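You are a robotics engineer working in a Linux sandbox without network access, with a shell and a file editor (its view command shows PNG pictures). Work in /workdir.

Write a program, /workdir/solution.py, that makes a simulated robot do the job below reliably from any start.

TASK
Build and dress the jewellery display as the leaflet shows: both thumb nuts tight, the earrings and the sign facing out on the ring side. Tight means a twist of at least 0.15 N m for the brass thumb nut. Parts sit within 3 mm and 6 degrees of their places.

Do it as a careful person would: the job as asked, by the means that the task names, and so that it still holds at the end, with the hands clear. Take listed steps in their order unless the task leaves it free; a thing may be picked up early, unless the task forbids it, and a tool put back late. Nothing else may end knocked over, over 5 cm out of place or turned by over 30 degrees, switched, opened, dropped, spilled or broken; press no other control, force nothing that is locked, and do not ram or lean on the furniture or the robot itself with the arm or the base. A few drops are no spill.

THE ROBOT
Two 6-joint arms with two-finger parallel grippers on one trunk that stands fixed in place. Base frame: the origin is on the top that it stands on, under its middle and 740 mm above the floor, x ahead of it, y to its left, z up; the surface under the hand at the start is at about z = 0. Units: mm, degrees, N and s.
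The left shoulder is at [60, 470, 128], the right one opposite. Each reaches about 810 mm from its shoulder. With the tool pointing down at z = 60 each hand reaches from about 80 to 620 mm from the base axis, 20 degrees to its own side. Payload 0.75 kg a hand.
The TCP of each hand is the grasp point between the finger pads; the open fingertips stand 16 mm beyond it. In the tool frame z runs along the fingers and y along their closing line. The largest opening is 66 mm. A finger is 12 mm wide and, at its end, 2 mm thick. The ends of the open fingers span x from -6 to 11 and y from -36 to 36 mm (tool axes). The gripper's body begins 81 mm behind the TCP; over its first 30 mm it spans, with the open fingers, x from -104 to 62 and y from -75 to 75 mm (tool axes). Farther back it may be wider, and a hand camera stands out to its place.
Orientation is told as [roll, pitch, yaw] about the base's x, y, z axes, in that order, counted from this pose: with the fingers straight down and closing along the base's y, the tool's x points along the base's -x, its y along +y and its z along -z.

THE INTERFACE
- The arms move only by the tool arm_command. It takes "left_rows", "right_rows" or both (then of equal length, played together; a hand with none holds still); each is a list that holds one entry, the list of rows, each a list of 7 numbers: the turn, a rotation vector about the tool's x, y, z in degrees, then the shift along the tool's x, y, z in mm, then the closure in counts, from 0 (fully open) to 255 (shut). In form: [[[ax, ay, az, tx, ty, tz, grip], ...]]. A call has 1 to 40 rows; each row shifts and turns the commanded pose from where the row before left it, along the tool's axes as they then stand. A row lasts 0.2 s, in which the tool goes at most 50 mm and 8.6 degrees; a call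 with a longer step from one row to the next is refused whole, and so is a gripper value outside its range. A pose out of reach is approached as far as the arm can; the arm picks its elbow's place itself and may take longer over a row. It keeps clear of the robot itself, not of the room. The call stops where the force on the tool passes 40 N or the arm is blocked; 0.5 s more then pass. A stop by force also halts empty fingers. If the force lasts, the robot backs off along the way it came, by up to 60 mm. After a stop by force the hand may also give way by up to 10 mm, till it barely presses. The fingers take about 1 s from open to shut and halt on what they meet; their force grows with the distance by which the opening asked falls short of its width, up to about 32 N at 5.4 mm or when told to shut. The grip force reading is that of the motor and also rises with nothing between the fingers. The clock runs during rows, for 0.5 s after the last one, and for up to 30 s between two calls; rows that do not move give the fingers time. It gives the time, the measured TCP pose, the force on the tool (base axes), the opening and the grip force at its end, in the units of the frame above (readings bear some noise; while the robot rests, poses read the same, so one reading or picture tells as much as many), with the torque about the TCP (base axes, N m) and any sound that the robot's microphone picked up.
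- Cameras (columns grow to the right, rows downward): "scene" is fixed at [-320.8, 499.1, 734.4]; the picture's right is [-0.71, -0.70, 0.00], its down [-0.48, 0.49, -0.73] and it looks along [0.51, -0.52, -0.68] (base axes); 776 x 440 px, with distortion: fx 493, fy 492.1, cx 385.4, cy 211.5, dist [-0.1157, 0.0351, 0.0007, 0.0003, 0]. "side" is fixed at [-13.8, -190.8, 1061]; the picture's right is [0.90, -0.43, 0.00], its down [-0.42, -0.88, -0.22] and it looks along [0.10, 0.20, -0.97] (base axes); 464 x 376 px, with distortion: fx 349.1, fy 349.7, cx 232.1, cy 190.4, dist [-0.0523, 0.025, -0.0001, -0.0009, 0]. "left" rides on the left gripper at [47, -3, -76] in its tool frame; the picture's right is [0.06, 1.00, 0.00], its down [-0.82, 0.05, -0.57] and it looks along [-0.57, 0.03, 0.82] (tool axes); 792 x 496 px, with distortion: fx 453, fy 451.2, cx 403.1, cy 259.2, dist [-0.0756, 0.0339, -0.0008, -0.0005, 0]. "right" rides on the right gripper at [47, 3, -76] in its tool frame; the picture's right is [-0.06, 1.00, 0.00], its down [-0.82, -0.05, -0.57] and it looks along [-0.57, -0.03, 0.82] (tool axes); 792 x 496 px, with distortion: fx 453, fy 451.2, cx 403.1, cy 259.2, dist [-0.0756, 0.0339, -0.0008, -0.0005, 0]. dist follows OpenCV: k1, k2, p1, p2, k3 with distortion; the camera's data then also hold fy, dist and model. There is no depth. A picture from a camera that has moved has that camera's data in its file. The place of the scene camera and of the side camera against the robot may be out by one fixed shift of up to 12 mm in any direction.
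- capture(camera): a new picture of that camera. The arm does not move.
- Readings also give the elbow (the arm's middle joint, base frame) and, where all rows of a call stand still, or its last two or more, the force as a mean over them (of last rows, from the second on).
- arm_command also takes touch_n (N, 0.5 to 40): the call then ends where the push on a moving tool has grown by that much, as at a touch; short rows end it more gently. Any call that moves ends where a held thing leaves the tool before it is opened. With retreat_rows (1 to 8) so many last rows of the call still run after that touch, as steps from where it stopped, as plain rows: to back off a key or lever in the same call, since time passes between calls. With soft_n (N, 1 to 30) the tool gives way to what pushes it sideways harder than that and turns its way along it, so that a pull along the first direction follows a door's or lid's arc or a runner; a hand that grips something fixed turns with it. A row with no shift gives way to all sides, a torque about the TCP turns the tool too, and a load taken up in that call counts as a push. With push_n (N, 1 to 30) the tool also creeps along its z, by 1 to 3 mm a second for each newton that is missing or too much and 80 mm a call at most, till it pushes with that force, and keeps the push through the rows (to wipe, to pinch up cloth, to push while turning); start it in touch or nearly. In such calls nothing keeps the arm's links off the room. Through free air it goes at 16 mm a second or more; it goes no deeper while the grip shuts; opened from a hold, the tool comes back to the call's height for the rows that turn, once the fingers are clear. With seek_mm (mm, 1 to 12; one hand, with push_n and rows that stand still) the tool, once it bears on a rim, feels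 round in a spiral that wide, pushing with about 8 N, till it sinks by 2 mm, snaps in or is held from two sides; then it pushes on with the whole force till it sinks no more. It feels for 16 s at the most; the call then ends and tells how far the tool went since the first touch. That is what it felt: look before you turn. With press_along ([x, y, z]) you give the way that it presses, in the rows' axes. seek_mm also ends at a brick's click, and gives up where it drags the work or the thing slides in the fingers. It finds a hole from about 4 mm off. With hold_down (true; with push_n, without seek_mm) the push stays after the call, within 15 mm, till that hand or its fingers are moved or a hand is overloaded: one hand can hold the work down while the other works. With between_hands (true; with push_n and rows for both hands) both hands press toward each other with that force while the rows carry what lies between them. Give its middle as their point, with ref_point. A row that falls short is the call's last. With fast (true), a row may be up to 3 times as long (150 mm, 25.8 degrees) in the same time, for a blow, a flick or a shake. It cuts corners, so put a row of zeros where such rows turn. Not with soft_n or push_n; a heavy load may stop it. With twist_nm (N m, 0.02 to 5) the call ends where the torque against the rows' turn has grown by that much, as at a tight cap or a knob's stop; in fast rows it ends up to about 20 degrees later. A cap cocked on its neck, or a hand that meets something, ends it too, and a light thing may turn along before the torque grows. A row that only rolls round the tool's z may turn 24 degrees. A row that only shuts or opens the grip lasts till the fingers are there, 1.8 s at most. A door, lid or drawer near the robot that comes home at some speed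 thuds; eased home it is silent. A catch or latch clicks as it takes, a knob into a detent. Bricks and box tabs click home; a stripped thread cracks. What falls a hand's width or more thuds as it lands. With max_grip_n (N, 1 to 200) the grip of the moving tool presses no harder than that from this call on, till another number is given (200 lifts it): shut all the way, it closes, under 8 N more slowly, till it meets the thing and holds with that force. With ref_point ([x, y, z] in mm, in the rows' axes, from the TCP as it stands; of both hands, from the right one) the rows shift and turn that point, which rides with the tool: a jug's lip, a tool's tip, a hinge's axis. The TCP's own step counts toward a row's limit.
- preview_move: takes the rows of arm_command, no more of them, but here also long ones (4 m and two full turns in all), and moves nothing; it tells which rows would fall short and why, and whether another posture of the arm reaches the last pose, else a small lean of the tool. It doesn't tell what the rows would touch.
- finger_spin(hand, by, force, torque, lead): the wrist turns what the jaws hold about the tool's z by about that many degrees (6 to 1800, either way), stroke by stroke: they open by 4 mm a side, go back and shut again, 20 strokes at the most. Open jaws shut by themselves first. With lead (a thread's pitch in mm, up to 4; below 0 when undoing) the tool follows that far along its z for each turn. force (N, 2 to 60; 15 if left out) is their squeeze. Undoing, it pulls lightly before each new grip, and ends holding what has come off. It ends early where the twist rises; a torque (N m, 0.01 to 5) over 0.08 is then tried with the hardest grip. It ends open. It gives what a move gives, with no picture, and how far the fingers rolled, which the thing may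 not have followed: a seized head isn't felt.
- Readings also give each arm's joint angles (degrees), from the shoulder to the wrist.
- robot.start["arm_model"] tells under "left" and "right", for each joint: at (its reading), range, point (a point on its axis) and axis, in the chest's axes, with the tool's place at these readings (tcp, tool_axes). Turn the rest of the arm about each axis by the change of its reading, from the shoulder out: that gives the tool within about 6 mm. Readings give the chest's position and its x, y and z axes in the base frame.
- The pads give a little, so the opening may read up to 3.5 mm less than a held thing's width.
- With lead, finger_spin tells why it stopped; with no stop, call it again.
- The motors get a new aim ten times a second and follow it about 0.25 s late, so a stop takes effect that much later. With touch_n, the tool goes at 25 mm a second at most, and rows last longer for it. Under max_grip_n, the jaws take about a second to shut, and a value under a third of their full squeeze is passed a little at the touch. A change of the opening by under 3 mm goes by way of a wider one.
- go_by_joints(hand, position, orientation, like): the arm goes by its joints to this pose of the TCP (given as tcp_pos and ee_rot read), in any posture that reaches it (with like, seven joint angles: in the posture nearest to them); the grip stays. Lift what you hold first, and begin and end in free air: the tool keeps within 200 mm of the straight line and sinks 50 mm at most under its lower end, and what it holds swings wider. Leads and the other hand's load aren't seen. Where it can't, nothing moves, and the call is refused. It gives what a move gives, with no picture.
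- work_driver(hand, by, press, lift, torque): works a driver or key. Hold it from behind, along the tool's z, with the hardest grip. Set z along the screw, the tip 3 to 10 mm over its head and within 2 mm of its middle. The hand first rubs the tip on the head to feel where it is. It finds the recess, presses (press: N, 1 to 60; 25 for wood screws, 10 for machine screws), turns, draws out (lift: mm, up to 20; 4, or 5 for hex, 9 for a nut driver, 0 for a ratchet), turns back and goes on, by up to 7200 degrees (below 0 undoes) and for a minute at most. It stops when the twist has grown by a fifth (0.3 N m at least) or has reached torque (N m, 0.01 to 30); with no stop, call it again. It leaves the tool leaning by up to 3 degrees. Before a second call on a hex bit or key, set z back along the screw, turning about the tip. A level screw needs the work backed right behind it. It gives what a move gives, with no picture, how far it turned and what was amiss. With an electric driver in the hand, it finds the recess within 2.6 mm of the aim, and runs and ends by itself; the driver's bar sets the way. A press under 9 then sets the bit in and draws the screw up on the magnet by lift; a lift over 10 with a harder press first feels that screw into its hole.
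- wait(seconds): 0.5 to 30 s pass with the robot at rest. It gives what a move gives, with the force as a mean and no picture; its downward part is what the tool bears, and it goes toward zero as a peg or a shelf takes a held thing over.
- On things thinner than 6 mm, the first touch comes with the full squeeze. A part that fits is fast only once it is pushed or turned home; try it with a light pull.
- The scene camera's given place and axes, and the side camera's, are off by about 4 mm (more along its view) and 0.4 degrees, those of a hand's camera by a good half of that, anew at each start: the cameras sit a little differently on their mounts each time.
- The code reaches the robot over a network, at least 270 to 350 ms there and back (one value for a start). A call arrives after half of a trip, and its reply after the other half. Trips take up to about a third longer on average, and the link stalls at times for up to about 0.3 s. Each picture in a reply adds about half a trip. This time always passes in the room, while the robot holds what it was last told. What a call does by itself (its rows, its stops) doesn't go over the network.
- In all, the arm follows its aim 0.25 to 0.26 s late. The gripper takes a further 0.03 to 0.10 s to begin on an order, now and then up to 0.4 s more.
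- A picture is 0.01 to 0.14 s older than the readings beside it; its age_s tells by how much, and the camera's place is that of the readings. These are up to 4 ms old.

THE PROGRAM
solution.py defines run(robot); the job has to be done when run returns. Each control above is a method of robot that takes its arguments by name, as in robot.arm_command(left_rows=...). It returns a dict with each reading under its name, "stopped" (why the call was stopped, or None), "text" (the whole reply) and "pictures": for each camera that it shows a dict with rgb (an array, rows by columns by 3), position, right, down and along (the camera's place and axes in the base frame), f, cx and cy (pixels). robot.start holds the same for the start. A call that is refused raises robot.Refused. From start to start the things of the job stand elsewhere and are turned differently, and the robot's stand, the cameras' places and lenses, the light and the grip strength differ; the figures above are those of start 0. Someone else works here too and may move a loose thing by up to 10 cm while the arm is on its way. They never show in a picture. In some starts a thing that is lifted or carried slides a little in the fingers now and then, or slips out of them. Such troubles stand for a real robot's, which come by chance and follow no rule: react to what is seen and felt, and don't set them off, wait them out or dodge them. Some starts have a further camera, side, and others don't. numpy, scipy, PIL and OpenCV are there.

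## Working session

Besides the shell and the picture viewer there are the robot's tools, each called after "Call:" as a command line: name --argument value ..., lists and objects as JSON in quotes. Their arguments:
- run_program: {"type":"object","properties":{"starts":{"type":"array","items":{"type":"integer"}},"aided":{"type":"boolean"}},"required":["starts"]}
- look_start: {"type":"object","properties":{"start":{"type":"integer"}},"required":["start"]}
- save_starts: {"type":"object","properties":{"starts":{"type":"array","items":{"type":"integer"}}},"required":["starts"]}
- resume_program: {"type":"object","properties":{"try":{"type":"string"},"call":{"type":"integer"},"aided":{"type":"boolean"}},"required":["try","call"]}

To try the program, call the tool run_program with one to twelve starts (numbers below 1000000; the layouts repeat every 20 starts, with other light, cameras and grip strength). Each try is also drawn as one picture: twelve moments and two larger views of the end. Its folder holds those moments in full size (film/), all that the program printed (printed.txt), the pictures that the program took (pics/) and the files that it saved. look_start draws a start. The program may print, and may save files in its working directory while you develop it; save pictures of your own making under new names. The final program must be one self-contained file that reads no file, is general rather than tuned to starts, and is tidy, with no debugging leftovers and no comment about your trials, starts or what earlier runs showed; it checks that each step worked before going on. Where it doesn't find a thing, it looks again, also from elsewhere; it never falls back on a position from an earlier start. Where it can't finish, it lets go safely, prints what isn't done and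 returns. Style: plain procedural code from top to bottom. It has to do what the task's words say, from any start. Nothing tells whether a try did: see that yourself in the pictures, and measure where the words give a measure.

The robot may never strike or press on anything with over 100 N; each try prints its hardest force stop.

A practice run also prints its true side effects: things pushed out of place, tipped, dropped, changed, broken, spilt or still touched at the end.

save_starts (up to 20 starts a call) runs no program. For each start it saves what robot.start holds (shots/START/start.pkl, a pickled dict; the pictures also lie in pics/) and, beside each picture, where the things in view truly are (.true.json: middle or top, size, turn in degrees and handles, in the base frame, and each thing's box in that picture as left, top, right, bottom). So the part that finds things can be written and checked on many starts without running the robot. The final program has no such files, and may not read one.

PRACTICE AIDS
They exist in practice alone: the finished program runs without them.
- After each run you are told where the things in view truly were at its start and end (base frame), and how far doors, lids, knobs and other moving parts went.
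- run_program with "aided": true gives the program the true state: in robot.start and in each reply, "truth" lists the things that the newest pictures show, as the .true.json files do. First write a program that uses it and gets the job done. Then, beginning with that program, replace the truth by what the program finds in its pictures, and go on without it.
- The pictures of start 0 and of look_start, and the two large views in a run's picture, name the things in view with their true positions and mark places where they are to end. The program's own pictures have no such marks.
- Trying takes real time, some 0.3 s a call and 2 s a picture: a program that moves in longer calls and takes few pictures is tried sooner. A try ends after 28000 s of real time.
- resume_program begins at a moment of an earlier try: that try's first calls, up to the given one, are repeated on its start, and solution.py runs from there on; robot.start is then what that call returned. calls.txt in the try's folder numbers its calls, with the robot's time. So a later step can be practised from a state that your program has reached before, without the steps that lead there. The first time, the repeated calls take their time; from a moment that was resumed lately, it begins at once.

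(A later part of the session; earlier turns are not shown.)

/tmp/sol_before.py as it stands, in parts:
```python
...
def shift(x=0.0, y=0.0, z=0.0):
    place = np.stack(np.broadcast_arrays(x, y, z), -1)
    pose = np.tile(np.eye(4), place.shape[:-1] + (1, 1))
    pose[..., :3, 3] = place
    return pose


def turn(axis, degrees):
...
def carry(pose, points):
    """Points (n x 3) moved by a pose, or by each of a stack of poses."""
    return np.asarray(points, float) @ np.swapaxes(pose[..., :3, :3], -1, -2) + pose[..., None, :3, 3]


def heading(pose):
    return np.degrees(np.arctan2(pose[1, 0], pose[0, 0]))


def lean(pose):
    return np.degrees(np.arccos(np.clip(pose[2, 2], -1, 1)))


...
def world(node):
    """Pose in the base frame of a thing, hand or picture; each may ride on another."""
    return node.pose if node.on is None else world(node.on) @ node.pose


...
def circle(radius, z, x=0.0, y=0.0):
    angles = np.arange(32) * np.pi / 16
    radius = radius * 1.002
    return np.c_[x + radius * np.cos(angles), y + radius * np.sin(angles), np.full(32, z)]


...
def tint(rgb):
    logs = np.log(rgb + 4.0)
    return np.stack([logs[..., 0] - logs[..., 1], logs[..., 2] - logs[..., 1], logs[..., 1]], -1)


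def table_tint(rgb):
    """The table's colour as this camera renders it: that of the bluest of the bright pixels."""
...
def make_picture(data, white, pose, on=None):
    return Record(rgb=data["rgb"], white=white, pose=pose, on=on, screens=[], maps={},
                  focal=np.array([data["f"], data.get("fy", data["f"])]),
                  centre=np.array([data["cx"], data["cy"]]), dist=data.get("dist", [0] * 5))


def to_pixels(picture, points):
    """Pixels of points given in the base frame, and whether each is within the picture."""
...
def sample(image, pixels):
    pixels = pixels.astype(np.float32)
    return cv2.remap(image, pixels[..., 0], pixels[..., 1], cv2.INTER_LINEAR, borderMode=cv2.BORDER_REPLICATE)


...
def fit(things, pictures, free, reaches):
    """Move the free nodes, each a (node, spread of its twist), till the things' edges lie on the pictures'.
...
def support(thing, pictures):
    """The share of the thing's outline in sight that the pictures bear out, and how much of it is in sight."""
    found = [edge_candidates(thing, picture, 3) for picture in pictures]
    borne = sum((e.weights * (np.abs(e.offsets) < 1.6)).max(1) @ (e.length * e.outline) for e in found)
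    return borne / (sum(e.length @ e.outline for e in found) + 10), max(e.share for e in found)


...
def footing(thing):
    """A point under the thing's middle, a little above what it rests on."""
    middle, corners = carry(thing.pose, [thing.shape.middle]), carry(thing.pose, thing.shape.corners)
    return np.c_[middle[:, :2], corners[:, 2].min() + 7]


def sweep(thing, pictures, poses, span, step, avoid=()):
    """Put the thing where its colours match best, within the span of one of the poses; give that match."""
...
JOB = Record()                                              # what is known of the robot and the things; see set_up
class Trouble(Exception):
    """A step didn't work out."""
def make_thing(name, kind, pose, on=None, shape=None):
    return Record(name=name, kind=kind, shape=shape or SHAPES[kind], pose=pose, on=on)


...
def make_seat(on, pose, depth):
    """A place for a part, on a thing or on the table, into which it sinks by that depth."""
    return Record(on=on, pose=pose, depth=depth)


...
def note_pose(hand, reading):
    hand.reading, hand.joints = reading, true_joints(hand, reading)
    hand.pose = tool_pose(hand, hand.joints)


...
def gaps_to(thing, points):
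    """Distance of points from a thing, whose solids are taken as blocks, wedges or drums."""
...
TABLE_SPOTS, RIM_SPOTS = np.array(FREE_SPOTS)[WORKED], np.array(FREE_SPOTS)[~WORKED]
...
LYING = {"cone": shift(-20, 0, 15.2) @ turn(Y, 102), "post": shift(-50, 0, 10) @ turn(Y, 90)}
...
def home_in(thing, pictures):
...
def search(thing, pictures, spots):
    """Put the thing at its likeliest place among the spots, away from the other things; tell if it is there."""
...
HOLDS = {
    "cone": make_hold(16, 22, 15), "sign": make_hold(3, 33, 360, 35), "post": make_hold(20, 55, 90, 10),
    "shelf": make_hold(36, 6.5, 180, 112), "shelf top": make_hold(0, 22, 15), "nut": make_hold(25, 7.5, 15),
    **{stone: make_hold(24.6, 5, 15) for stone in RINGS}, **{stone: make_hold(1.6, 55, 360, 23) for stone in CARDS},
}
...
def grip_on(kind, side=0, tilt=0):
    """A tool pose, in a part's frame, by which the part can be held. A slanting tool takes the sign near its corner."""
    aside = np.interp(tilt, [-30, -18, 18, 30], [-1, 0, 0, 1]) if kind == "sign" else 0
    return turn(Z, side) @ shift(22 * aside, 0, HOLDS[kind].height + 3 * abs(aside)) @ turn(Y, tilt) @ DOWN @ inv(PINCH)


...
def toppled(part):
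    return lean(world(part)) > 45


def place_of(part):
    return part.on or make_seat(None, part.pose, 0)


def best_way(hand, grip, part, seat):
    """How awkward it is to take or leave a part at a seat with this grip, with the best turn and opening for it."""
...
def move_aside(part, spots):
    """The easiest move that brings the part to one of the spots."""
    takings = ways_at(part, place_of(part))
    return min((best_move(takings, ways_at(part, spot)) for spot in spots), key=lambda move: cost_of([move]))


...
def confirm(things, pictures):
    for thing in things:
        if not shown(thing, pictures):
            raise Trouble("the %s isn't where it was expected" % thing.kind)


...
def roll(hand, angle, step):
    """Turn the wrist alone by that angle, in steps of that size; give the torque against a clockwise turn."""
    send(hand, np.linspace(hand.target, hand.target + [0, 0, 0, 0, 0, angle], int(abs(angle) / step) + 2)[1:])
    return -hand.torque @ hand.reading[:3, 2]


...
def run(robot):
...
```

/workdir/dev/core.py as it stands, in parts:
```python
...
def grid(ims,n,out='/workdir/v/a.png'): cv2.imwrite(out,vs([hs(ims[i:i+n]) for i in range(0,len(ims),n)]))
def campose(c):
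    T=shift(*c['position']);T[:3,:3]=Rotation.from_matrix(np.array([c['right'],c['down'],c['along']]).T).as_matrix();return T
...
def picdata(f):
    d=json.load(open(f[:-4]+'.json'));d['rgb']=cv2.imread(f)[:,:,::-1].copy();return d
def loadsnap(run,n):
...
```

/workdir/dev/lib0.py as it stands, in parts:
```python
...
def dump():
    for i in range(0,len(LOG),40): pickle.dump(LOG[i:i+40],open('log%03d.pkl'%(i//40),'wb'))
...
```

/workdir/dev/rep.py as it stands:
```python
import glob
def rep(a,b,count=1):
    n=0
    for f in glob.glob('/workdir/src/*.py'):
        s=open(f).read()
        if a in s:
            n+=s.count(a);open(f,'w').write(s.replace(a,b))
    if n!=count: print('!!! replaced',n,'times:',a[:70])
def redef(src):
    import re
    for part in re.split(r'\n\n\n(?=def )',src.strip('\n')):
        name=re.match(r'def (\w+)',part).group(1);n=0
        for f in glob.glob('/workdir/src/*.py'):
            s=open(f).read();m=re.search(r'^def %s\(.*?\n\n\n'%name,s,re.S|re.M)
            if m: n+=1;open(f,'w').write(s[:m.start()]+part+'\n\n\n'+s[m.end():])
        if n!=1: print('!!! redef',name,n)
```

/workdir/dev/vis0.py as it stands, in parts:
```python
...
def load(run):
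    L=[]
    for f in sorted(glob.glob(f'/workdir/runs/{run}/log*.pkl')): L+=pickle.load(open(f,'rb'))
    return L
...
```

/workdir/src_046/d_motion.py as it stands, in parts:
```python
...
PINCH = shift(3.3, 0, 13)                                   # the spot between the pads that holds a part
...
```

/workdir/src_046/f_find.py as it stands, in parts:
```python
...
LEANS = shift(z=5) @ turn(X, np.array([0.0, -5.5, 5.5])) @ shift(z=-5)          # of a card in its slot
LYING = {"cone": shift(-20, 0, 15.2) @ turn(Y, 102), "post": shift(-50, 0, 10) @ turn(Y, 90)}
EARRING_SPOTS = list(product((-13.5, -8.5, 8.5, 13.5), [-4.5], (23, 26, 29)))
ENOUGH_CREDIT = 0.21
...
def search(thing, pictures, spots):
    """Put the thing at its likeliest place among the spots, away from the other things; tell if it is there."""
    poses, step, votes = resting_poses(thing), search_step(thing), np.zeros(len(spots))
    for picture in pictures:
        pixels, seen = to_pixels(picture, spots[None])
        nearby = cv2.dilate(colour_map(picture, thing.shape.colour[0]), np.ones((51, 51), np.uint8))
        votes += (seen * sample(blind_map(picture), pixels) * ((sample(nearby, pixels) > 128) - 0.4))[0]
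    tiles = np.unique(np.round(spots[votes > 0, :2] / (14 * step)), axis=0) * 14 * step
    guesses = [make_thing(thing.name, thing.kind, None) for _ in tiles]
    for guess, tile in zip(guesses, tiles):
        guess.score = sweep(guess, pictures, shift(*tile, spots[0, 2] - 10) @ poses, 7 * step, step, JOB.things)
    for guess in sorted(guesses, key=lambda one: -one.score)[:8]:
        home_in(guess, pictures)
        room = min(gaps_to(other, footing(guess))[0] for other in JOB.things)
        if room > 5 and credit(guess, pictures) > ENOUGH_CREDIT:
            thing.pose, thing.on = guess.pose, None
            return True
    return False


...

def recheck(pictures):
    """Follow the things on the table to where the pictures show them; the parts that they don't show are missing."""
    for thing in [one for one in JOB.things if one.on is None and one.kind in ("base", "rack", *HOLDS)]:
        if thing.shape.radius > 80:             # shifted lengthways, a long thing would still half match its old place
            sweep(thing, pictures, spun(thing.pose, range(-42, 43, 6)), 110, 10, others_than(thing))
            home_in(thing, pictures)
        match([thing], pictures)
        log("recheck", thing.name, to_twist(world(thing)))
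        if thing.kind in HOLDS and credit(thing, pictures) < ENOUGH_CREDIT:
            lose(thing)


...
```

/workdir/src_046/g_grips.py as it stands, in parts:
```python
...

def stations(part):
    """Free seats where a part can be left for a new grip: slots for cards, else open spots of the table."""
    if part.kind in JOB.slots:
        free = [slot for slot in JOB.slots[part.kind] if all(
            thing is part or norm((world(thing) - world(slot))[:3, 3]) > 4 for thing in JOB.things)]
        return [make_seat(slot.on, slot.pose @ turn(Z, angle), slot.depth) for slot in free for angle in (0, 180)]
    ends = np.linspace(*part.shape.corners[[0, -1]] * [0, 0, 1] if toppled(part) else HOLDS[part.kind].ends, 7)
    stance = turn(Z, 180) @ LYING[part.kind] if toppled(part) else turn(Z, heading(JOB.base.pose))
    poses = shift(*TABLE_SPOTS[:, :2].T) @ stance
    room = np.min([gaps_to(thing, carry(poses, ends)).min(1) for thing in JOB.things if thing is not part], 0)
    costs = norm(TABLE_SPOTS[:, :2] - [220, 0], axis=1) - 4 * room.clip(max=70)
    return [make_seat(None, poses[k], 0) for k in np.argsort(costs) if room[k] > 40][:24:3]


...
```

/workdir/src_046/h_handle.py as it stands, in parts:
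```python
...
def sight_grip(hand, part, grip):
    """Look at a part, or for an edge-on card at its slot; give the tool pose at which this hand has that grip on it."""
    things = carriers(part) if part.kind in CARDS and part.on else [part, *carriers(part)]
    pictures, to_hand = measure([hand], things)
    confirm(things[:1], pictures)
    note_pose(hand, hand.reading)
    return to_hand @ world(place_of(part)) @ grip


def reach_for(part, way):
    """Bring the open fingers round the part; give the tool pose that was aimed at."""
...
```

```bash
cd /workdir; nproc; cat > /tmp/e1.py <<'E'
exec(open('/workdir/dev/rep.py').read())
rep('''LYING = {"cone": shift(-20, 0, 15.2) @ turn(Y, 102), "post": shift(-50, 0, 10) @ turn(Y, 90)}
''','''LYING = {"cone": shift(-20, 0, 15.2) @ turn(Y, 102), "post": shift(-50, 0, 10) @ turn(Y, 90),
         "nut": shift(-8.4, 0, 12.5) @ turn(Y, 90)}
ON_ITS_CAP = shift(z=16.9) @ turn(Y, 180)                                       # of a nut
''')
rep('''def recheck(pictures):''','''def hole_contrast(nut, picture):
    """How clearly the picture shows the rim of a hole all round the middle of what is taken for a nut's cap."""
    pose = world(nut)
    sight = carry(inv(pose), [world(picture)[:3, 3]])[0]
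    if sight[2] < 0.4 * norm(sight):
        return 0.0
    rings = np.array([[circle(radius, 16.9, x, y) for x, y in product(np.arange(-1.5, 1.6, 0.5), repeat=2)]
                      for radius in (2.5, 4.3, 6.1)])
    image = cv2.GaussianBlur(picture.rgb.astype(np.float32), (0, 0), 1)
    inner, outer, beyond = (tint(sample(image, to_pixels(picture, carry(pose, ring))[0])) for ring in rings)
    return np.median(norm(inner - outer, axis=2) - norm(outer - beyond, axis=2), 1).max()


def recheck(pictures):''')
E
python3 /tmp/e1.py; cat > dev/t80.py <<'E'
exec(open('/workdir/dev/core.py').read())
import re
from multiprocessing import Pool
def one(run):
    out=[];L=open(f'/workdir/runs/{run}/log.txt').read().split('\n')
    for a,b in zip(L,L[1:]):
        if re.search(r'measure \[[^\]]*\] \| nut [\d./]+$',a) and 'SNAP' in b:
            n=int(b.split('SNAP')[1].split()[0])
            try: P,T=loadsnap(run,n)
            except Exception as e: continue
            out.append((round(float(hole_contrast(T[0],P[0])),3),run,n,round(support(T[0],P)[0],2)))
    return out
runs=[os.path.basename(r) for r in sorted(glob.glob('/workdir/runs/0[34]*')) if os.path.exists(r+'/log.txt') and os.path.exists(r+'/pics') and glob.glob(r+'/snap*')]
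R=sorted(sum(Pool(4).map(one,runs),[]));print(len(runs),len(R));print(R[-12:]);print(np.percentile([r[0] for r in R],[50,90,99]))
for n,x,y in [(523,410,120),(526,395,180),(617,405,120),(620,390,180),(623,390,180),(625,380,185),(694,392,180),(699,392,180),(710,392,180)]:
    d=picdata(glob.glob('/workdir/runs/047_start3024/pics/%d_*.png'%n)[0]);p=make_picture(d,table_tint(cv2.imread('/workdir/runs/047_start3024/pics/000_right.png')[:,:,::-1].copy()),campose(d))
    best=None
    for dist in range(85,150,6):
        ray=np.r_[(np.array([x,y])-p.centre)/p.focal,1];c=carry(p.pose,[ray/norm(ray)*dist])[0]
        t=make_thing('n','nut',shift(*c)@shift(z=-8.4));fit([t],[p],[(t,[4,4,2,2,2,1])],(24,12,6,3));s=support(t,[p])[0]
        if not best or s>best[0]: best=(s,t)
    print(n,round(best[0],2),hole_contrast(best[1],p))
E
time python3 dev/t80.py
python3 - <<'E'
import glob,re,collections
C=collections.defaultdict(list)
for f in glob.glob('/workdir/runs/04[1-6]*/log.txt'):
    last=None
    for l in open(f):
        if ' measure [' in l: last=l
        if ' placed ' in l:
            v=[tuple(map(float,re.search(r'([\d.]+)/([\d.]+)',s).groups())) for s in last.split('|')[1:]]
            C[l.split()[4]].append((min([a for a,b in v if b>.6]+[1]),v))
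for k,v in C.items(): print(k,len(v),[x[1] for x in sorted(v)[:3]])
E
```

```text
2
55 321
[(0.274, '040_start2037', 93, np.float64(0.6)), (0.277, '044_start3005', 42, np.float64(0.67)), (0.298, '044_start2019', 92, np.float64(0.29)), (0.298, '044_start3007', 41, np.float64(0.36)), (0.311, '044_start3007', 42, np.float64(0.38)), (0.318, '046_start3017', 76, np.float64(0.54)), (0.324, '044_start3007', 40, np.float64(0.37)), (0.383, '040_start2033', 83, np.float64(0.64)), (0.457, '044_start2012', 36, np.float64(0.43)), (0.476, '039_start2037', 110, np.float64(0.57)), (0.675, '044_start3001', 88, np.float64(0.45)), (0.782, '044_start3001', 87, np.float64(0.37))]
[0.04 0.13 0.44]
523 0.57 0.036301166
526 0.65 0.03328569
617 0.52 0.4613595
620 0.56 0.22548515
623 0.54 0.24245316
625 0.54 0.19702363
694 0.53 0.49916562
699 0.52 0.6267072
710 0.52 0.43268228
post 80 [[(0.72, 0.86), (0.65, 0.81)], [(0.8, 0.86), (0.65, 0.83)], [(0.66, 0.86), (0.86, 0.8)]]
shelf 39 [[(0.75, 0.4), (0.49, 1.0)], [(0.8, 0.42), (0.53, 1.0)], [(0.73, 0.45), (0.55, 1.0)]]
nut 78 [[(0.08, 1.0), (0.01, 1.0)], [(0.03, 1.0), (0.56, 1.0)], [(0.09, 1.0), (0.58, 1.0)]]
cone 48 [[(0.88, 0.68), (0.63, 0.72)], [(0.75, 0.75), (0.64, 0.71)], [(0.81, 0.69), (0.64, 0.72)]]
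jade 16 [[(0.76, 0.76), (0.54, 0.75)], [(0.67, 0.73), (0.57, 0.38)], [(0.72, 0.73), (0.63, 0.41)]]
amber 16 [[(0.7, 1.0), (0.29, 0.75)], [(0.42, 1.0), (0.82, 0.43)], [(0.48, 0.74), (0.73, 0.41)]]
amethyst 15 [[(0.31, 1.0), (0.66, 0.43)], [(0.43, 1.0), (0.81, 0.44)], [(0.5, 1.0), (0.8, 0.35)]]
sign 15 [[(0.78, 0.54), (0.61, 0.61)], [(0.5, 0.55), (0.82, 0.62)], [(0.87, 0.53), (0.87, 0.61)]]
turquoise 20 [[(0.25, 0.86), (0.69, 0.79)], [(0.26, 0.73), (0.77, 0.79)], [(0.39, 0.69), (0.77, 0.8)]]
carnelian 15 [[(0.32, 0.69), (0.75, 0.79)], [(0.48, 0.79), (0.73, 0.79)], [(0.49, 0.61), (0.8, 0.79)]]
lapis 15 [[(0.33, 0.68), (0.64, 0.8)], [(0.34, 0.67), (0.5, 0.79)], [(0.36, 0.66), (0.59, 0.8)]]
real	0m12.412s
user	0m19.953s
sys	0m1.043s
```

```bash
cd /workdir; python3 - <<'E'
import re
s=open('src/d_motion.py').read()+open('src/a_geom.py').read()
for n in 'lose clearance travel_to travel plan_route send lean spun heading make_seat within_reach'.split():
    m=re.search(r'^def %s\(.*?\n\n\n'%n,s,re.S|re.M);print(m.group(0).rstrip() if m else n+'?');print()
print(re.findall(r'^PINCH.*',s,re.M))
E
```

```text
def lose(thing):
    JOB.things.remove(thing)
    JOB.missing.append(thing)

def clearance(hand, joints, width, load=None, skip=(), beside=(), floor=0.0):
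    """For each posture, the least gap (up to 60 mm) to the table, the things and the other arm's postures."""
    centres, radii = arm_balls(hand, np.atleast_2d(joints), width)
    if load is not None:
        skin = load.shape.points[load.shape.sharp]
        skin = carry(inv(hand.pose) @ world(load), skin[::len(skin) // 90 + 1])
        centres = np.concatenate([centres, carry(tool_pose(hand, np.atleast_2d(joints)), skin)], 1)
        radii = np.r_[radii, np.ones(len(skin))]
    radii = np.broadcast_to(radii, centres.shape[:2])
    gaps = (np.minimum(centres[..., 2] - floor, SIDE_ROOM - np.abs(centres[..., 1])) - radii).clip(max=60)
    for thing in JOB.things:
        if thing is not load and thing not in skip:
            middle = carry(world(thing), [thing.shape.middle])
            near = norm(centres - middle, axis=-1) - radii < thing.shape.radius + 60
            gaps[near] = np.minimum(gaps[near], gaps_to(thing, centres[near]) - radii[near])
    for posture in beside:
        others, sizes = arm_balls(other_hand(hand), posture, FULL_OPENING)
        between = cdist(centres.reshape(-1, 3), others) - sizes
        gaps = np.minimum(gaps, between.min(1).reshape(gaps.shape) - radii - 20)
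    overhead = norm((arm_frames(hand, joints)[1][..., :3, 3] - hand.shoulder)[..., :2], axis=-1)
    return np.minimum(gaps.min(1), overhead - 90)       # over its shoulder, the wrist can't be steered

def travel_to(hand, pose):
    travel(hand, arm_joints(hand, within_reach(hand, pose)))

def travel(hand, goal):
    route = plan_route(hand, goal, 10) or plan_route(hand, goal, 15)
    if route is None:
        raise Trouble("no clear way for the %s arm" % hand.name)
    follow(hand, route)

def plan_route(hand, goal, leeway):
    """Postures that lead to the goal and keep well clear of everything but at the two ends; None if there are none."""
    ends, beside = np.array([hand.joints, goal]), [other_hand(hand).joints]
    end_gaps = clearance(hand, ends, hand.width, hand.held, beside=beside)

    def shortfall(postures):
        away = cdist(tool_pose(hand, postures)[:, :3, 3], tool_pose(hand, ends)[:, :3, 3])
        wanted = (end_gaps - 0.2 * np.abs(end_gaps) - 1 + 0.25 * (away - 30).clip(min=0)).min(1)
        gaps = clearance(hand, postures, hand.width, hand.held, beside=beside)
        return np.maximum(wanted.clip(max=25) - gaps, 0.08 * (wanted.clip(max=45) - gaps)).clip(min=0)

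    raised = arm_joints(hand, shift(z=[[30], [60], [95], [135], [190], [250]]) @ tool_pose(hand, ends), 20)
    scattered = np.linspace(*ends, 70) + JOB.random.normal([0, -15, 0, 0, 0, 0], [15, 15, 20, 15, 15, 30], (70, 6))
    stops = np.vstack([*(ends + wrapped(raised - ends)), scattered]).clip(*JOINT_LIMITS.T)
    stops = np.vstack([ends, stops[shortfall(stops) < 6]])
    costs, shortfalls = cdist(stops / JOINT_RATES, stops / JOINT_RATES) + 0.6, {}
    while True:
        route, previous = [1], dijkstra(costs, indices=0, return_predecessors=True)[1]
        while route[0] != 0:
            route.insert(0, previous[route[0]])
        legs = list(zip(route, route[1:]))
        if all(leg in shortfalls for leg in legs):
            break
        for a, b in set(legs) - set(shortfalls):
            count = int(np.abs((stops[b] - stops[a]) * [10, 10, 7, 5, 5, 2.5]).max() / 20) + 3
            shortfalls[a, b] = shortfall(np.linspace(stops[a], stops[b], count)).max()
            costs[a, b] += 2 * shortfalls[a, b]
    if max(shortfalls[leg] for leg in legs) > 2 or len(shortfalls) > 300: log("route", len(legs), len(shortfalls), [shortfalls[leg] for leg in legs], end_gaps)
    return list(stops[route[1:]]) if max(shortfalls[leg] for leg in legs) < leeway else None

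def send(hand, postures):
    """Lead the arm through the postures, a row for each; tell why it stopped, if it did."""
    poses = tool_pose(hand, motor_joints(hand, postures - sag(hand, postures)).clip(*MOTOR_LIMITS.T))
    for batch in np.array_split(poses, -(-len(poses) // 40)):
        rows, aim = [], hand.aim
        for pose in batch:
            step = np.round(to_twist(inv(aim) @ pose) * ROW_GRAIN) / ROW_GRAIN
            rows.append([*map(float, np.roll(step, 3)), int(hand.closure)])
            aim = aim @ from_twist(step)
        reply = JOB.robot.arm_command(**{hand.name + "_rows": [rows]})
        stopped = reply["stopped"] or ("out of reach" if "out of reach" in reply["text"] else None)
        note_readings(reply)
        note_aim(hand, reading_at(hand, hand.joints - sag(hand, hand.joints)) if stopped else aim)
        if stopped:
            return stopped
    return None

def lean(pose):
    return np.degrees(np.arccos(np.clip(pose[2, 2], -1, 1)))

def spun(pose, angle):
    """The pose turned about the upright through its origin."""
    return shift(*pose[:3, 3]) @ turn(Z, angle) @ shift(*-pose[:3, 3]) @ pose

def heading(pose):
    return np.degrees(np.arctan2(pose[1, 0], pose[0, 0]))

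def make_seat(on, pose, depth):
    """A place for a part, on a thing or on the table, into which it sinks by that depth."""
    return Record(on=on, pose=pose, depth=depth)

def within_reach(hand, pose):
    """The tool pose, or a stack of them, leant about the pinch by as much as the arm needs to reach it."""
    length = TOOL + PINCH[2, 3]
    for shoulder, reach in (hand.shoulder, WRIST_REACH), (hand.shoulder + hand.stand, MOTOR_REACH):
        x, y, z = np.moveaxis(carry(inv(pose @ PINCH), [shoulder])[..., 0, :], -1, 0)
        distance, bearing = norm([x, y, z], axis=0), np.degrees(np.arctan2(y, x))
        widest = np.arccos(np.clip((distance ** 2 + length ** 2 - reach ** 2) / (2 * distance * length), -1, 1))
        excess = np.degrees(np.arccos(-z / distance) - widest).clip(min=0)
        pose = pose @ PINCH @ turn(Z, bearing) @ turn(Y, -excess) @ turn(Z, -bearing) @ inv(PINCH)
    return pose

['PINCH = shift(3.3, 0, 13)                                   # the spot between the pads that holds a part']
```

```bash
cd /workdir; cat > dev/t81.py <<'E'
exec(open('/workdir/dev/core.py').read())
import re
from multiprocessing import Pool
def patch(t,p):
    u=np.arange(-12,12.01,.2);P=np.stack([*np.meshgrid(u,u),np.full((len(u),)*2,16.9)],-1)
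    return sample(p.rgb,to_pixels(p,carry(world(t),P))[0])
def one(run):
    out=[];L=open(f'/workdir/runs/{run}/log.txt').read().split('\n')
    for a,b in zip(L,L[1:]):
        if re.search(r'measure \[[^\]]*\] \| nut [\d./]+$',a) and 'SNAP' in b:
            n=int(b.split('SNAP')[1].split()[0])
            try: P,T=loadsnap(run,n)
            except Exception as e: continue
            out.append((run[:3]+'_'+run[9:]+':%d'%n,patch(T[0],P[0])))
    return out
runs=[os.path.basename(r) for r in sorted(glob.glob('/workdir/runs/0[34]*')) if os.path.exists(r+'/log.txt') and os.path.exists(r+'/pics') and glob.glob(r+'/snap*')]
R=sum(Pool(2).map(one,runs),[])
for n,x,y in [(617,405,120),(620,390,180),(623,390,180),(625,380,185),(694,392,180),(699,392,180),(710,392,180)]:
    d=picdata(glob.glob('/workdir/runs/047_start3024/pics/%d_*.png'%n)[0]);p=make_picture(d,table_tint(cv2.imread('/workdir/runs/047_start3024/pics/000_right.png')[:,:,::-1].copy()),campose(d))
    best=None
    for dist in range(85,150,6):
        ray=np.r_[(np.array([x,y])-p.centre)/p.focal,1];c=carry(p.pose,[ray/norm(ray)*dist])[0]
        t=make_thing('n','nut',shift(*c)@shift(z=-8.4));fit([t],[p],[(t,[4,4,2,2,2,1])],(24,12,6,3));s=support(t,[p])[0]
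        if not best or s>best[0]: best=(s,t)
    R.append(('POS%d'%n,patch(best[1],p)))
pickle.dump(R,open('/tmp/caps.pkl','wb'))
E
python3 dev/t81.py; cat > dev/t82.py <<'E'
exec(open('/workdir/dev/core.py').read())
R=pickle.load(open('/tmp/caps.pkl','rb'))
def f(im):
    rings = np.array([[circle(radius, 16.9, x, y) for x, y in product(np.arange(-1.5, 1.6, 0.25), repeat=2)] for radius in (3.0,4.2,5.4)])
    image=cv2.GaussianBlur(im.astype(np.float32),(0,0),1)
    a,b,c=(tint(sample(image,(r[...,:2]+12)*5)) for r in rings)
    return np.percentile(norm(a-b,axis=2)-norm(b-c,axis=2),25,axis=1).max()
S=sorted([(f(im),n,im) for n,im in R],key=lambda s:-s[0]);ims=[]
for s,n,im in S[:30]:
    im=(255*(im[:,:,::-1]/255)**.7).astype(np.uint8).copy();cv2.putText(im,n,(1,9),0,.35,(255,255,0));cv2.putText(im,'%.2f'%s,(1,118),0,.4,(255,255,0));ims.append(im)
grid(ims,10)
E
python3 dev/t82.py
```

```text
(no output)
```

View /workdir/v/a.png

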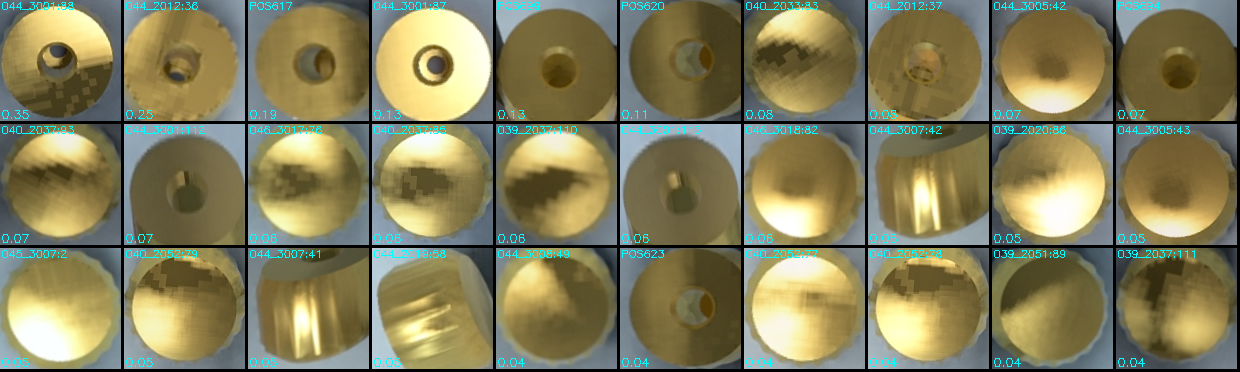

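```bash
cd /workdir; cat > dev/t82.py <<'E'
exec(open('/workdir/dev/core.py').read())
R=pickle.load(open('/tmp/caps.pkl','rb'))
pos=lambda n:n.startswith('POS') or n in('044_3001:88','044_3001:87','044_2012:36','044_2012:37','044_3001:112','044_3001:113')
def f(im,r0,d,noise):
    centres=np.array(list(product(np.arange(-2.5,2.6,.25),np.arange(-2.5,2.6,.25),[0])))
    image=im.astype(np.float32)
    rings=np.array([np.log(sample(image,((circle(r0+k*d,0)+centres[:,None])[...,:2]+12)*5)+10) for k in(-1,1,3)])
    rim,face=norm(np.diff(rings,axis=0),axis=3)
    return ((rim-face)/(rim+face+noise)).mean(1).max()
best=None
for r0,d,noise in product((3.5,3.7,3.9),(.2,.3,.45),(.03,.08)):
    S=[(f(im,r0,d,noise),n,im) for n,im in R]
    P=sorted(s for s,n,_ in S if pos(n));N=sorted(s for s,n,_ in S if not pos(n))
    print(r0,d,noise,np.array(P[:5]),np.array(N[-5:]))
    if not best or P[1]-N[-1]>best[0]: best=(P[1]-N[-1],S)
ims=[]
for s,n,im in sorted(best[1],key=lambda s:-s[0])[:20]:
    im=(255*(im[:,:,::-1]/255)**.7).astype(np.uint8).copy();cv2.putText(im,n,(1,9),0,.35,(255,255,0));cv2.putText(im,'%.2f'%s,(1,118),0,.4,(255,255,0));ims.append(im)
grid(ims,10)
E
time python3 dev/t82.py; for r in 044_start3001 044_start2012 044_start3007 044_start2019; do echo $r; grep -h "TROUBLE\|found" runs/$r/log.txt | cut -c1-90 | tail -n 9; done
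```

```text
3.5 0.2 0.03 [0.17 0.21 0.24 0.25 0.26] [0.26 0.29 0.3  0.33 0.44]
3.5 0.2 0.08 [0.14 0.17 0.19 0.21 0.24] [0.22 0.23 0.24 0.27 0.39]
3.5 0.3 0.03 [0.2  0.24 0.28 0.28 0.32] [0.33 0.35 0.38 0.39 0.56]
3.5 0.3 0.08 [0.17 0.2  0.25 0.25 0.26] [0.29 0.3  0.3  0.33 0.51]
3.5 0.45 0.03 [0.28 0.28 0.31 0.32 0.33] [0.37 0.39 0.4  0.41 0.62]
3.5 0.45 0.08 [0.25 0.25 0.28 0.29 0.3 ] [0.32 0.34 0.34 0.35 0.58]
3.7 0.2 0.03 [0.21 0.22 0.23 0.25 0.26] [0.27 0.27 0.27 0.29 0.35]
3.7 0.2 0.08 [0.17 0.2  0.21 0.21 0.23] [0.22 0.22 0.22 0.23 0.3 ]
3.7 0.3 0.03 [0.2  0.27 0.29 0.3  0.34] [0.31 0.31 0.32 0.34 0.45]
3.7 0.3 0.08 [0.16 0.25 0.26 0.28 0.3 ] [0.27 0.28 0.28 0.28 0.4 ]
3.7 0.45 0.03 [0.27 0.29 0.31 0.32 0.39] [0.39 0.39 0.39 0.39 0.52]
3.7 0.45 0.08 [0.24 0.26 0.29 0.31 0.35] [0.32 0.34 0.34 0.35 0.47]
3.9 0.2 0.03 [0.2  0.22 0.22 0.26 0.28] [0.26 0.26 0.26 0.27 0.34]
3.9 0.2 0.08 [0.16 0.19 0.21 0.22 0.25] [0.21 0.21 0.21 0.22 0.28]
3.9 0.3 0.03 [0.21 0.26 0.3  0.3  0.32] [0.3  0.31 0.31 0.31 0.38]
3.9 0.3 0.08 [0.17 0.24 0.26 0.27 0.28] [0.25 0.25 0.25 0.26 0.32]
3.9 0.45 0.03 [0.23 0.34 0.36 0.39 0.42] [0.37 0.37 0.38 0.4  0.51]
3.9 0.45 0.08 [0.2  0.31 0.33 0.35 0.37] [0.31 0.31 0.33 0.35 0.46]
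044_start3001
 957.1 c452 p187 SNAP 73 found 235
1041.1 c490 p205 SNAP 74 found 243
1108.0 c521 p211 TROUBLE the nut has slipped out of the fingers 
1189.5 c563 p228 SNAP 82 found 243
1222.2 c573 p230 TROUBLE the nut has slipped out of the fingers 
1310.5 c617 p248 SNAP 86 found 243
1495.7 c705 p282 TROUBLE the nut doesn't go into its place 
1639.8 c775 p308 SNAP 110 found 243
1827.2 c864 p343 TROUBLE the nut doesn't go into its place 
044_start2012
 749.4 c323 p129 SNAP 44 found 238
 765.5 c325 p130 TROUBLE the nut isn't where it was expected 
 853.8 c368 p148 SNAP 47 found 238
 958.1 c405 p166 SNAP 48 found 248
 997.5 c407 p167 TROUBLE the nut isn't where it was expected 
1086.3 c451 p185 SNAP 51 found 248
1106.9 c454 p186 TROUBLE the nut isn't where it was expected 
1198.4 c497 p204 SNAP 54 found 248
1221.4 c500 p205 TROUBLE the nut isn't where it was expected 
044_start3007
 837.4 c378 p148 SNAP 49 found 238
 917.2 c415 p166 SNAP 50 found 243
 917.2 c415 p166 TROUBLE no hand could bring the nut to its place 
1014.3 c458 p184 SNAP 52 found 243
1106.1 c495 p202 SNAP 53 found 248
1187.7 c532 p220 SNAP 54 found 288
1187.7 c532 p220 TROUBLE no hand could bring the nut to its place 
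1286.7 c575 p238 SNAP 56 found 288
1286.7 c575 p238 TROUBLE no hand could bring the nut to its place 
044_start2019
 846.7 c374 p145 TROUBLE the nut has slipped out of the fingers 
 940.0 c418 p163 SNAP 57 found 238
 957.6 c421 p164 TROUBLE the nut isn't where it was expected 
1045.4 c464 p182 SNAP 60 found 238
1243.2 c562 p226 TROUBLE the nut doesn't go into its place 
1383.1 c634 p254 SNAP 91 found 238
1401.7 c637 p255 TROUBLE the nut isn't where it was expected 
1492.0 c680 p273 SNAP 94 found 238
1516.6 c687 p275 TROUBLE the nut isn't where it was expected 
real	0m13.107s
user	0m11.482s
sys	0m1.807s
```

```bash
cd /workdir; cat > dev/t82.py <<'E'
exec(open('/workdir/dev/core.py').read())
R=pickle.load(open('/tmp/caps.pkl','rb'))
pos=lambda n:n.startswith('POS') or n in('044_3001:88','044_3001:87','044_2012:36','044_2012:37','044_3001:112','044_3001:113')
def f(im,s1,s2,noise,pw):
    centres=np.array(list(product(np.arange(-2.5,2.6,.25),np.arange(-2.5,2.6,.25),[0])))
    L=np.log(im+np.float32(10));image=cv2.GaussianBlur(L,(0,0),s1)-cv2.GaussianBlur(L,(0,0),s2)
    out=[]
    for r0 in (3.5,3.9):
        g=[norm(np.subtract(*[sample(image,((circle(r0,0)+k*d+centres[:,None])[...,:2]+12)*5) for k in(-1,1)]),axis=2) for d in (circle(.2,0),np.roll(circle(.2,0),8,0))]
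        out.append((g[0]**2/(g[0]**2+pw*g[1]**2+noise**2)).mean(1))
    return np.max(out)
best=None
for (s1,s2),noise,pw in product(((.8,2),(.8,3),(1.2,2.5)),(.01,.02,.04),(4,10)):
    S=[(f(im,s1,s2,noise,pw),n,im) for n,im in R]
    P=sorted(s for s,n,_ in S if pos(n));N=sorted(s for s,n,_ in S if not pos(n))
    print(s1,s2,noise,pw,np.array(P[:5]),np.array(N[-5:]))
    if not best or P[1]/N[-2]>best[0]: best=(P[1]/N[-2],S)
ims=[]
for s,n,im in sorted(best[1],key=lambda s:-s[0])[:20]:
    im=(255*(im[:,:,::-1]/255)**.7).astype(np.uint8).copy();cv2.putText(im,n,(1,9),0,.35,(255,255,0));cv2.putText(im,'%.2f'%s,(1,118),0,.4,(255,255,0));ims.append(im)
grid(ims,10)
E
time python3 dev/t82.py
```

```text
0.8 2 0.01 4 [0.55 0.59 0.64 0.67 0.71] [0.5  0.5  0.54 0.56 0.69]
0.8 2 0.01 10 [0.44 0.46 0.52 0.57 0.6 ] [0.4  0.41 0.41 0.45 0.57]
0.8 2 0.02 4 [0.51 0.55 0.61 0.66 0.69] [0.45 0.46 0.48 0.52 0.66]
0.8 2 0.02 10 [0.42 0.43 0.51 0.55 0.58] [0.36 0.36 0.38 0.43 0.55]
0.8 2 0.04 4 [0.41 0.46 0.53 0.6  0.62] [0.4  0.4  0.42 0.45 0.57]
0.8 2 0.04 10 [0.35 0.37 0.45 0.51 0.53] [0.31 0.32 0.33 0.38 0.48]
0.8 3 0.01 4 [0.57 0.58 0.64 0.69 0.72] [0.52 0.52 0.55 0.58 0.66]
0.8 3 0.01 10 [0.43 0.45 0.54 0.57 0.61] [0.42 0.42 0.42 0.48 0.57]
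0.8 3 0.02 4 [0.52 0.55 0.63 0.68 0.71] [0.49 0.49 0.53 0.56 0.64]
0.8 3 0.02 10 [0.42 0.43 0.52 0.56 0.61] [0.39 0.39 0.39 0.47 0.55]
0.8 3 0.04 4 [0.47 0.48 0.57 0.65 0.67] [0.44 0.45 0.47 0.52 0.6 ]
0.8 3 0.04 10 [0.37 0.39 0.49 0.54 0.58] [0.35 0.35 0.36 0.44 0.5 ]
1.2 2.5 0.01 4 [0.54 0.58 0.67 0.71 0.71] [0.51 0.52 0.55 0.59 0.66]
1.2 2.5 0.01 10 [0.44 0.45 0.58 0.59 0.59] [0.41 0.41 0.44 0.45 0.56]
1.2 2.5 0.02 4 [0.49 0.52 0.63 0.69 0.69] [0.46 0.47 0.52 0.53 0.63]
1.2 2.5 0.02 10 [0.4  0.42 0.55 0.57 0.58] [0.37 0.37 0.41 0.43 0.53]
1.2 2.5 0.04 4 [0.4  0.43 0.52 0.61 0.62] [0.4  0.41 0.42 0.46 0.56]
1.2 2.5 0.04 10 [0.34 0.34 0.46 0.52 0.52] [0.32 0.33 0.33 0.39 0.47]
real	0m27.055s
user	0m25.612s
sys	0m1.602s
```

View /workdir/v/a.png

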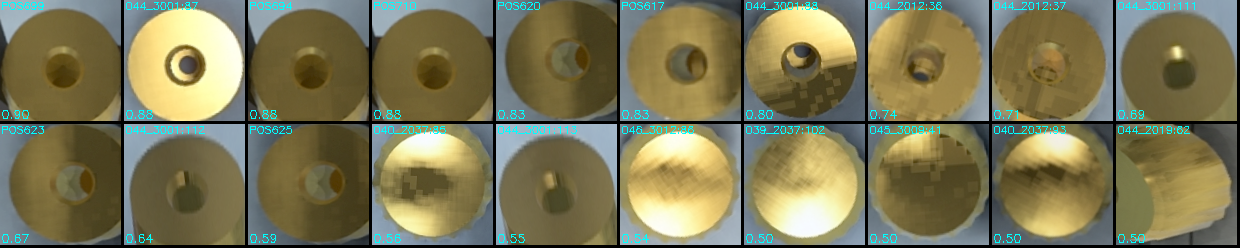

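```bash
cd /workdir; cat > /tmp/e2.py <<'E'
exec(open('/workdir/dev/rep.py').read())
rep('def hole_contrast(','def shows_hole(')
redef('''
def shows_hole(nut, picture):
    """Whether the picture shows the sharp round rim of a hole in what is taken for a nut's cap."""
    sight, line = carry(inv(world(nut)), [world(picture)[:3, 3]])[0], np.linspace(-8, 8, 81)
    cap = carry(world(nut), np.stack(np.broadcast_arrays(line, line[:, None], 16.9), -1))
    image = np.log(sample(picture.rgb, to_pixels(picture, cap)[0]) + np.float32(10))
    image = cv2.GaussianBlur(image, (0, 0), 0.8) - cv2.GaussianBlur(image, (0, 0), 2)
    rims = np.array([circle(radius, 0, x, y) for radius, x, y in product((17.5, 19.5), range(28, 53), range(28, 53))])
    across, along = (norm(sample(image, rims + step) - sample(image, rims - step), axis=2) ** 2
                     for step in (circle(1, 0), np.roll(circle(1, 0), 8, 0)))
    log("hole", sight[2] / norm(sight), (across / (across + 4 * along + 1e-4)).mean(1).max())
    return sight[2] > 0.5 * norm(sight) and (across / (across + 4 * along + 1e-4)).mean(1).max() > 0.64


def ways_at(part, seat):
    tilts = np.arange(-48, 49, 3 if part.kind == "sign" else 6)
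    if toppled(part):
        tilts = np.arange(30, 103, 6) + 90 * (lean(world(part)) > 135)
    return [best_way(hand, grip_on(part.kind, side, tilt), part, seat)
            for hand, side, tilt in product(JOB.hands, HOLDS[part.kind].sides, tilts)]


def stations(part):
    """Free seats where a part can be left for a new grip: slots for cards, else open spots of the table."""
    if part.kind in JOB.slots:
        free = [slot for slot in JOB.slots[part.kind] if all(
            thing is part or norm((world(thing) - world(slot))[:3, 3]) > 4 for thing in JOB.things)]
        return [make_seat(slot.on, slot.pose @ turn(Z, angle), slot.depth) for slot in free for angle in (0, 180)]
    return open_spots(part, turn(Z, 180) @ LYING[part.kind] if toppled(part) else turn(Z, heading(JOB.base.pose)))
''')
rep('''def stations(part):''','''def open_spots(part, stance):
    """Seats on the table, with room around them, for a part in that stance."""
    ends = np.linspace(*part.shape.corners[[0, -1]] * [0, 0, 1] if toppled(part) else HOLDS[part.kind].ends, 7)
    poses = shift(*TABLE_SPOTS[:, :2].T) @ stance
    room = np.min([gaps_to(thing, carry(poses, ends)).min(1) for thing in JOB.things if thing is not part], 0)
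    costs = norm(TABLE_SPOTS[:, :2] - [220, 0], axis=1) - 4 * room.clip(max=70)
    return [make_seat(None, poses[k], 0) for k in np.argsort(costs) if room[k] > 40][:24:3]


def stations(part):''')
rep('''    confirm(things[:1], pictures)
    note_pose(hand, hand.reading)
''','''    confirm(things[:1], pictures)
    if JOB.troubles and part.kind == "nut" and part.on is None and shows_hole(part, pictures[0]):
        part.pose = part.pose @ ON_ITS_CAP
        raise Trouble("the nut has fallen the wrong way up")
    note_pose(hand, hand.reading)
''')
rep('''[:8]:
        home_in(guess, pictures)
''','''[:8]:
        if thing.kind == "nut":                 # standing or lying, it looks much alike
            sweep(guess, pictures, shift(*footing(guess)[0, :2], spots[0, 2] - 10) @ poses, 5, 1)
        home_in(guess, pictures)
''')
E
python3 /tmp/e2.py; cat > dev/t83.py <<'E'
exec(open('/workdir/dev/core.py').read())
import re
DEV.quiet=True
for run in sorted(os.path.basename(r) for r in glob.glob('/workdir/runs/046*'))[::2]:
    L=open(f'/workdir/runs/{run}/log.txt').read();n=int(re.search(r'placed shelf.*?SNAP (\d+) installed',L,re.S).group(1));loadsnap(run,n)
    nut=[t for t in JOB.things if t.kind=='nut'][0];nut.pose=shift(*nut.pose[:2,3])@ON_ITS_CAP
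    print(run,nut.pose[:2,3])
    def show(seat,tilts):
        for hand in JOB.hands:
            print('   ',hand.name[0],' '.join('%3.0f'%best_way(hand,grip_on('nut',0,t),nut,seat).cost for t in tilts).replace('inf','  -'))
    T=np.arange(30,61,3)
    if run.endswith(('12','16')):
        print(' cap');show(place_of(nut),np.r_[T+90,-T-90])
        s=open_spots(nut,turn(Z,180)@LYING['nut'])[0];print(' lying',s.pose[:2,3]);show(s,np.r_[T+90,-T-90]);show(s,np.r_[T,-T])
        print(' up');show(open_spots(nut,np.eye(4))[0],np.r_[T,-T])
    for stance in turn(Z,180)@LYING['nut'],np.eye(4):
        t0=time.time();a,b=move_aside(nut,open_spots(nut,stance));print('  ',a.hand.name,a.cost,b.cost,180-lean(a.grip),b.seat.pose[:2,3],time.time()-t0);nut.pose=b.seat.pose
E
python3 dev/t83.py
```

```text
046_start3012 [437.44 191.38]
 cap
    l   -  48  50  52  53  55  57  59  61  63  65   -   -   -   -   -   -  57  59  61  63  65
    r   -   -   -   -   -   -   -   -   -   -   -   -   -   -   -   -   -   -   -   -   -   -
 lying [233.4  -0. ]
    l   -   -   -   -   -   -   -   -   -   -   -  48  51  55  60   -   -   -   -   -   -   -
    r   -   -   -   -   -   -   -   -   -   -   -  47  49  52  60   -   -   -   -   -   -   -
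    l   -   -   -   -   -   -  16  17  16  17  18   -   -   -   -   -   -   -   -   -   -   -
    r   -   -   -   -   -   -  16  17  16  17  18   -   -   -   -   -   -   -   -   -   -   -
 up
    l  12  13  13  14  15   -   -   -   -   -   -  12  12  13  14  14  16  17  18  19  21   -
    r  12  13  13  14  15   -   -   -   -   -   -  12  12  13  14  14  16  17  18  19  21   -
   left inf inf 119.99999999999997 [233.4  -0. ] 2.3010849952697754
   left inf 12.033847980687604 29.99999999999997 [225.   0.] 4.259353876113892
046_start3014 [ 492.62 -272.65]
   right 49.98593650313104 49.723766357198706 125.99999999999997 [ 158.4 -125. ] 2.9875805377960205
   right 18.572522249510726 14.419311820593853 41.99999999999997 [ 175. -125.] 4.66108250617981
046_start3016 [ 439.36 -298.95]
 cap
    l   -   -   -   -   -   -   -   -   -   -   -   -   -   -   -   -   -   -   -   -   -   -
    r   -  48  50  51  53  55  57  59  61  63  65   -   -   -   -   -   -  57  59  61  63  65
 lying [208.4  -0. ]
    l   -   -   -   -   -   -   -   -   -   -   -   -   -   -   -   -   -   -   -   -   -   -
    r   -   -   -   -   -   -   -   -   -   -   -   -   -   -   -   -   -   -   -   -   -   -
    l   -   -   -   -   -   -   -   -  17  18  18   -   -   -   -   -   -   -   -   -   -   -
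    r   -   -   -   -   -   -   -   -  17  18  18   -   -   -   -   -   -   -   -   -   -   -
 up
    l  13  14  15  17  18   -   -   -   -   -   -  12  12  13  14  15  19  20  21  22  23   -
    r  13  14  15  17  18   -   -   -   -   -   -  12  12  13  14  15  19  20  21  22  23   -
   left inf inf 119.99999999999997 [208.4  -0. ] 2.782349109649658
   left inf 12.642184873870006 29.99999999999997 [200.   0.] 4.711425304412842
046_start3018 [ 399.52 -172.91]
   right 49.82482238291638 53.5753498809919 125.99999999999997 [183.4  25. ] 2.4601728916168213
   left inf 11.595684738682369 29.99999999999997 [225.   0.] 4.340933561325073
046_start3020 [  14.85 -294.33]
   left inf inf 119.99999999999997 [158.4 -75. ] 3.1541903018951416
   left inf 17.24900201913585 29.99999999999997 [175.   0.] 4.862048864364624
046_start3022 [ 200.3  -387.12]
   left inf inf 119.99999999999997 [158.4  25. ] 3.2291624546051025
   left inf 17.72370136311878 29.99999999999997 [150.   0.] 4.7861058712005615
```

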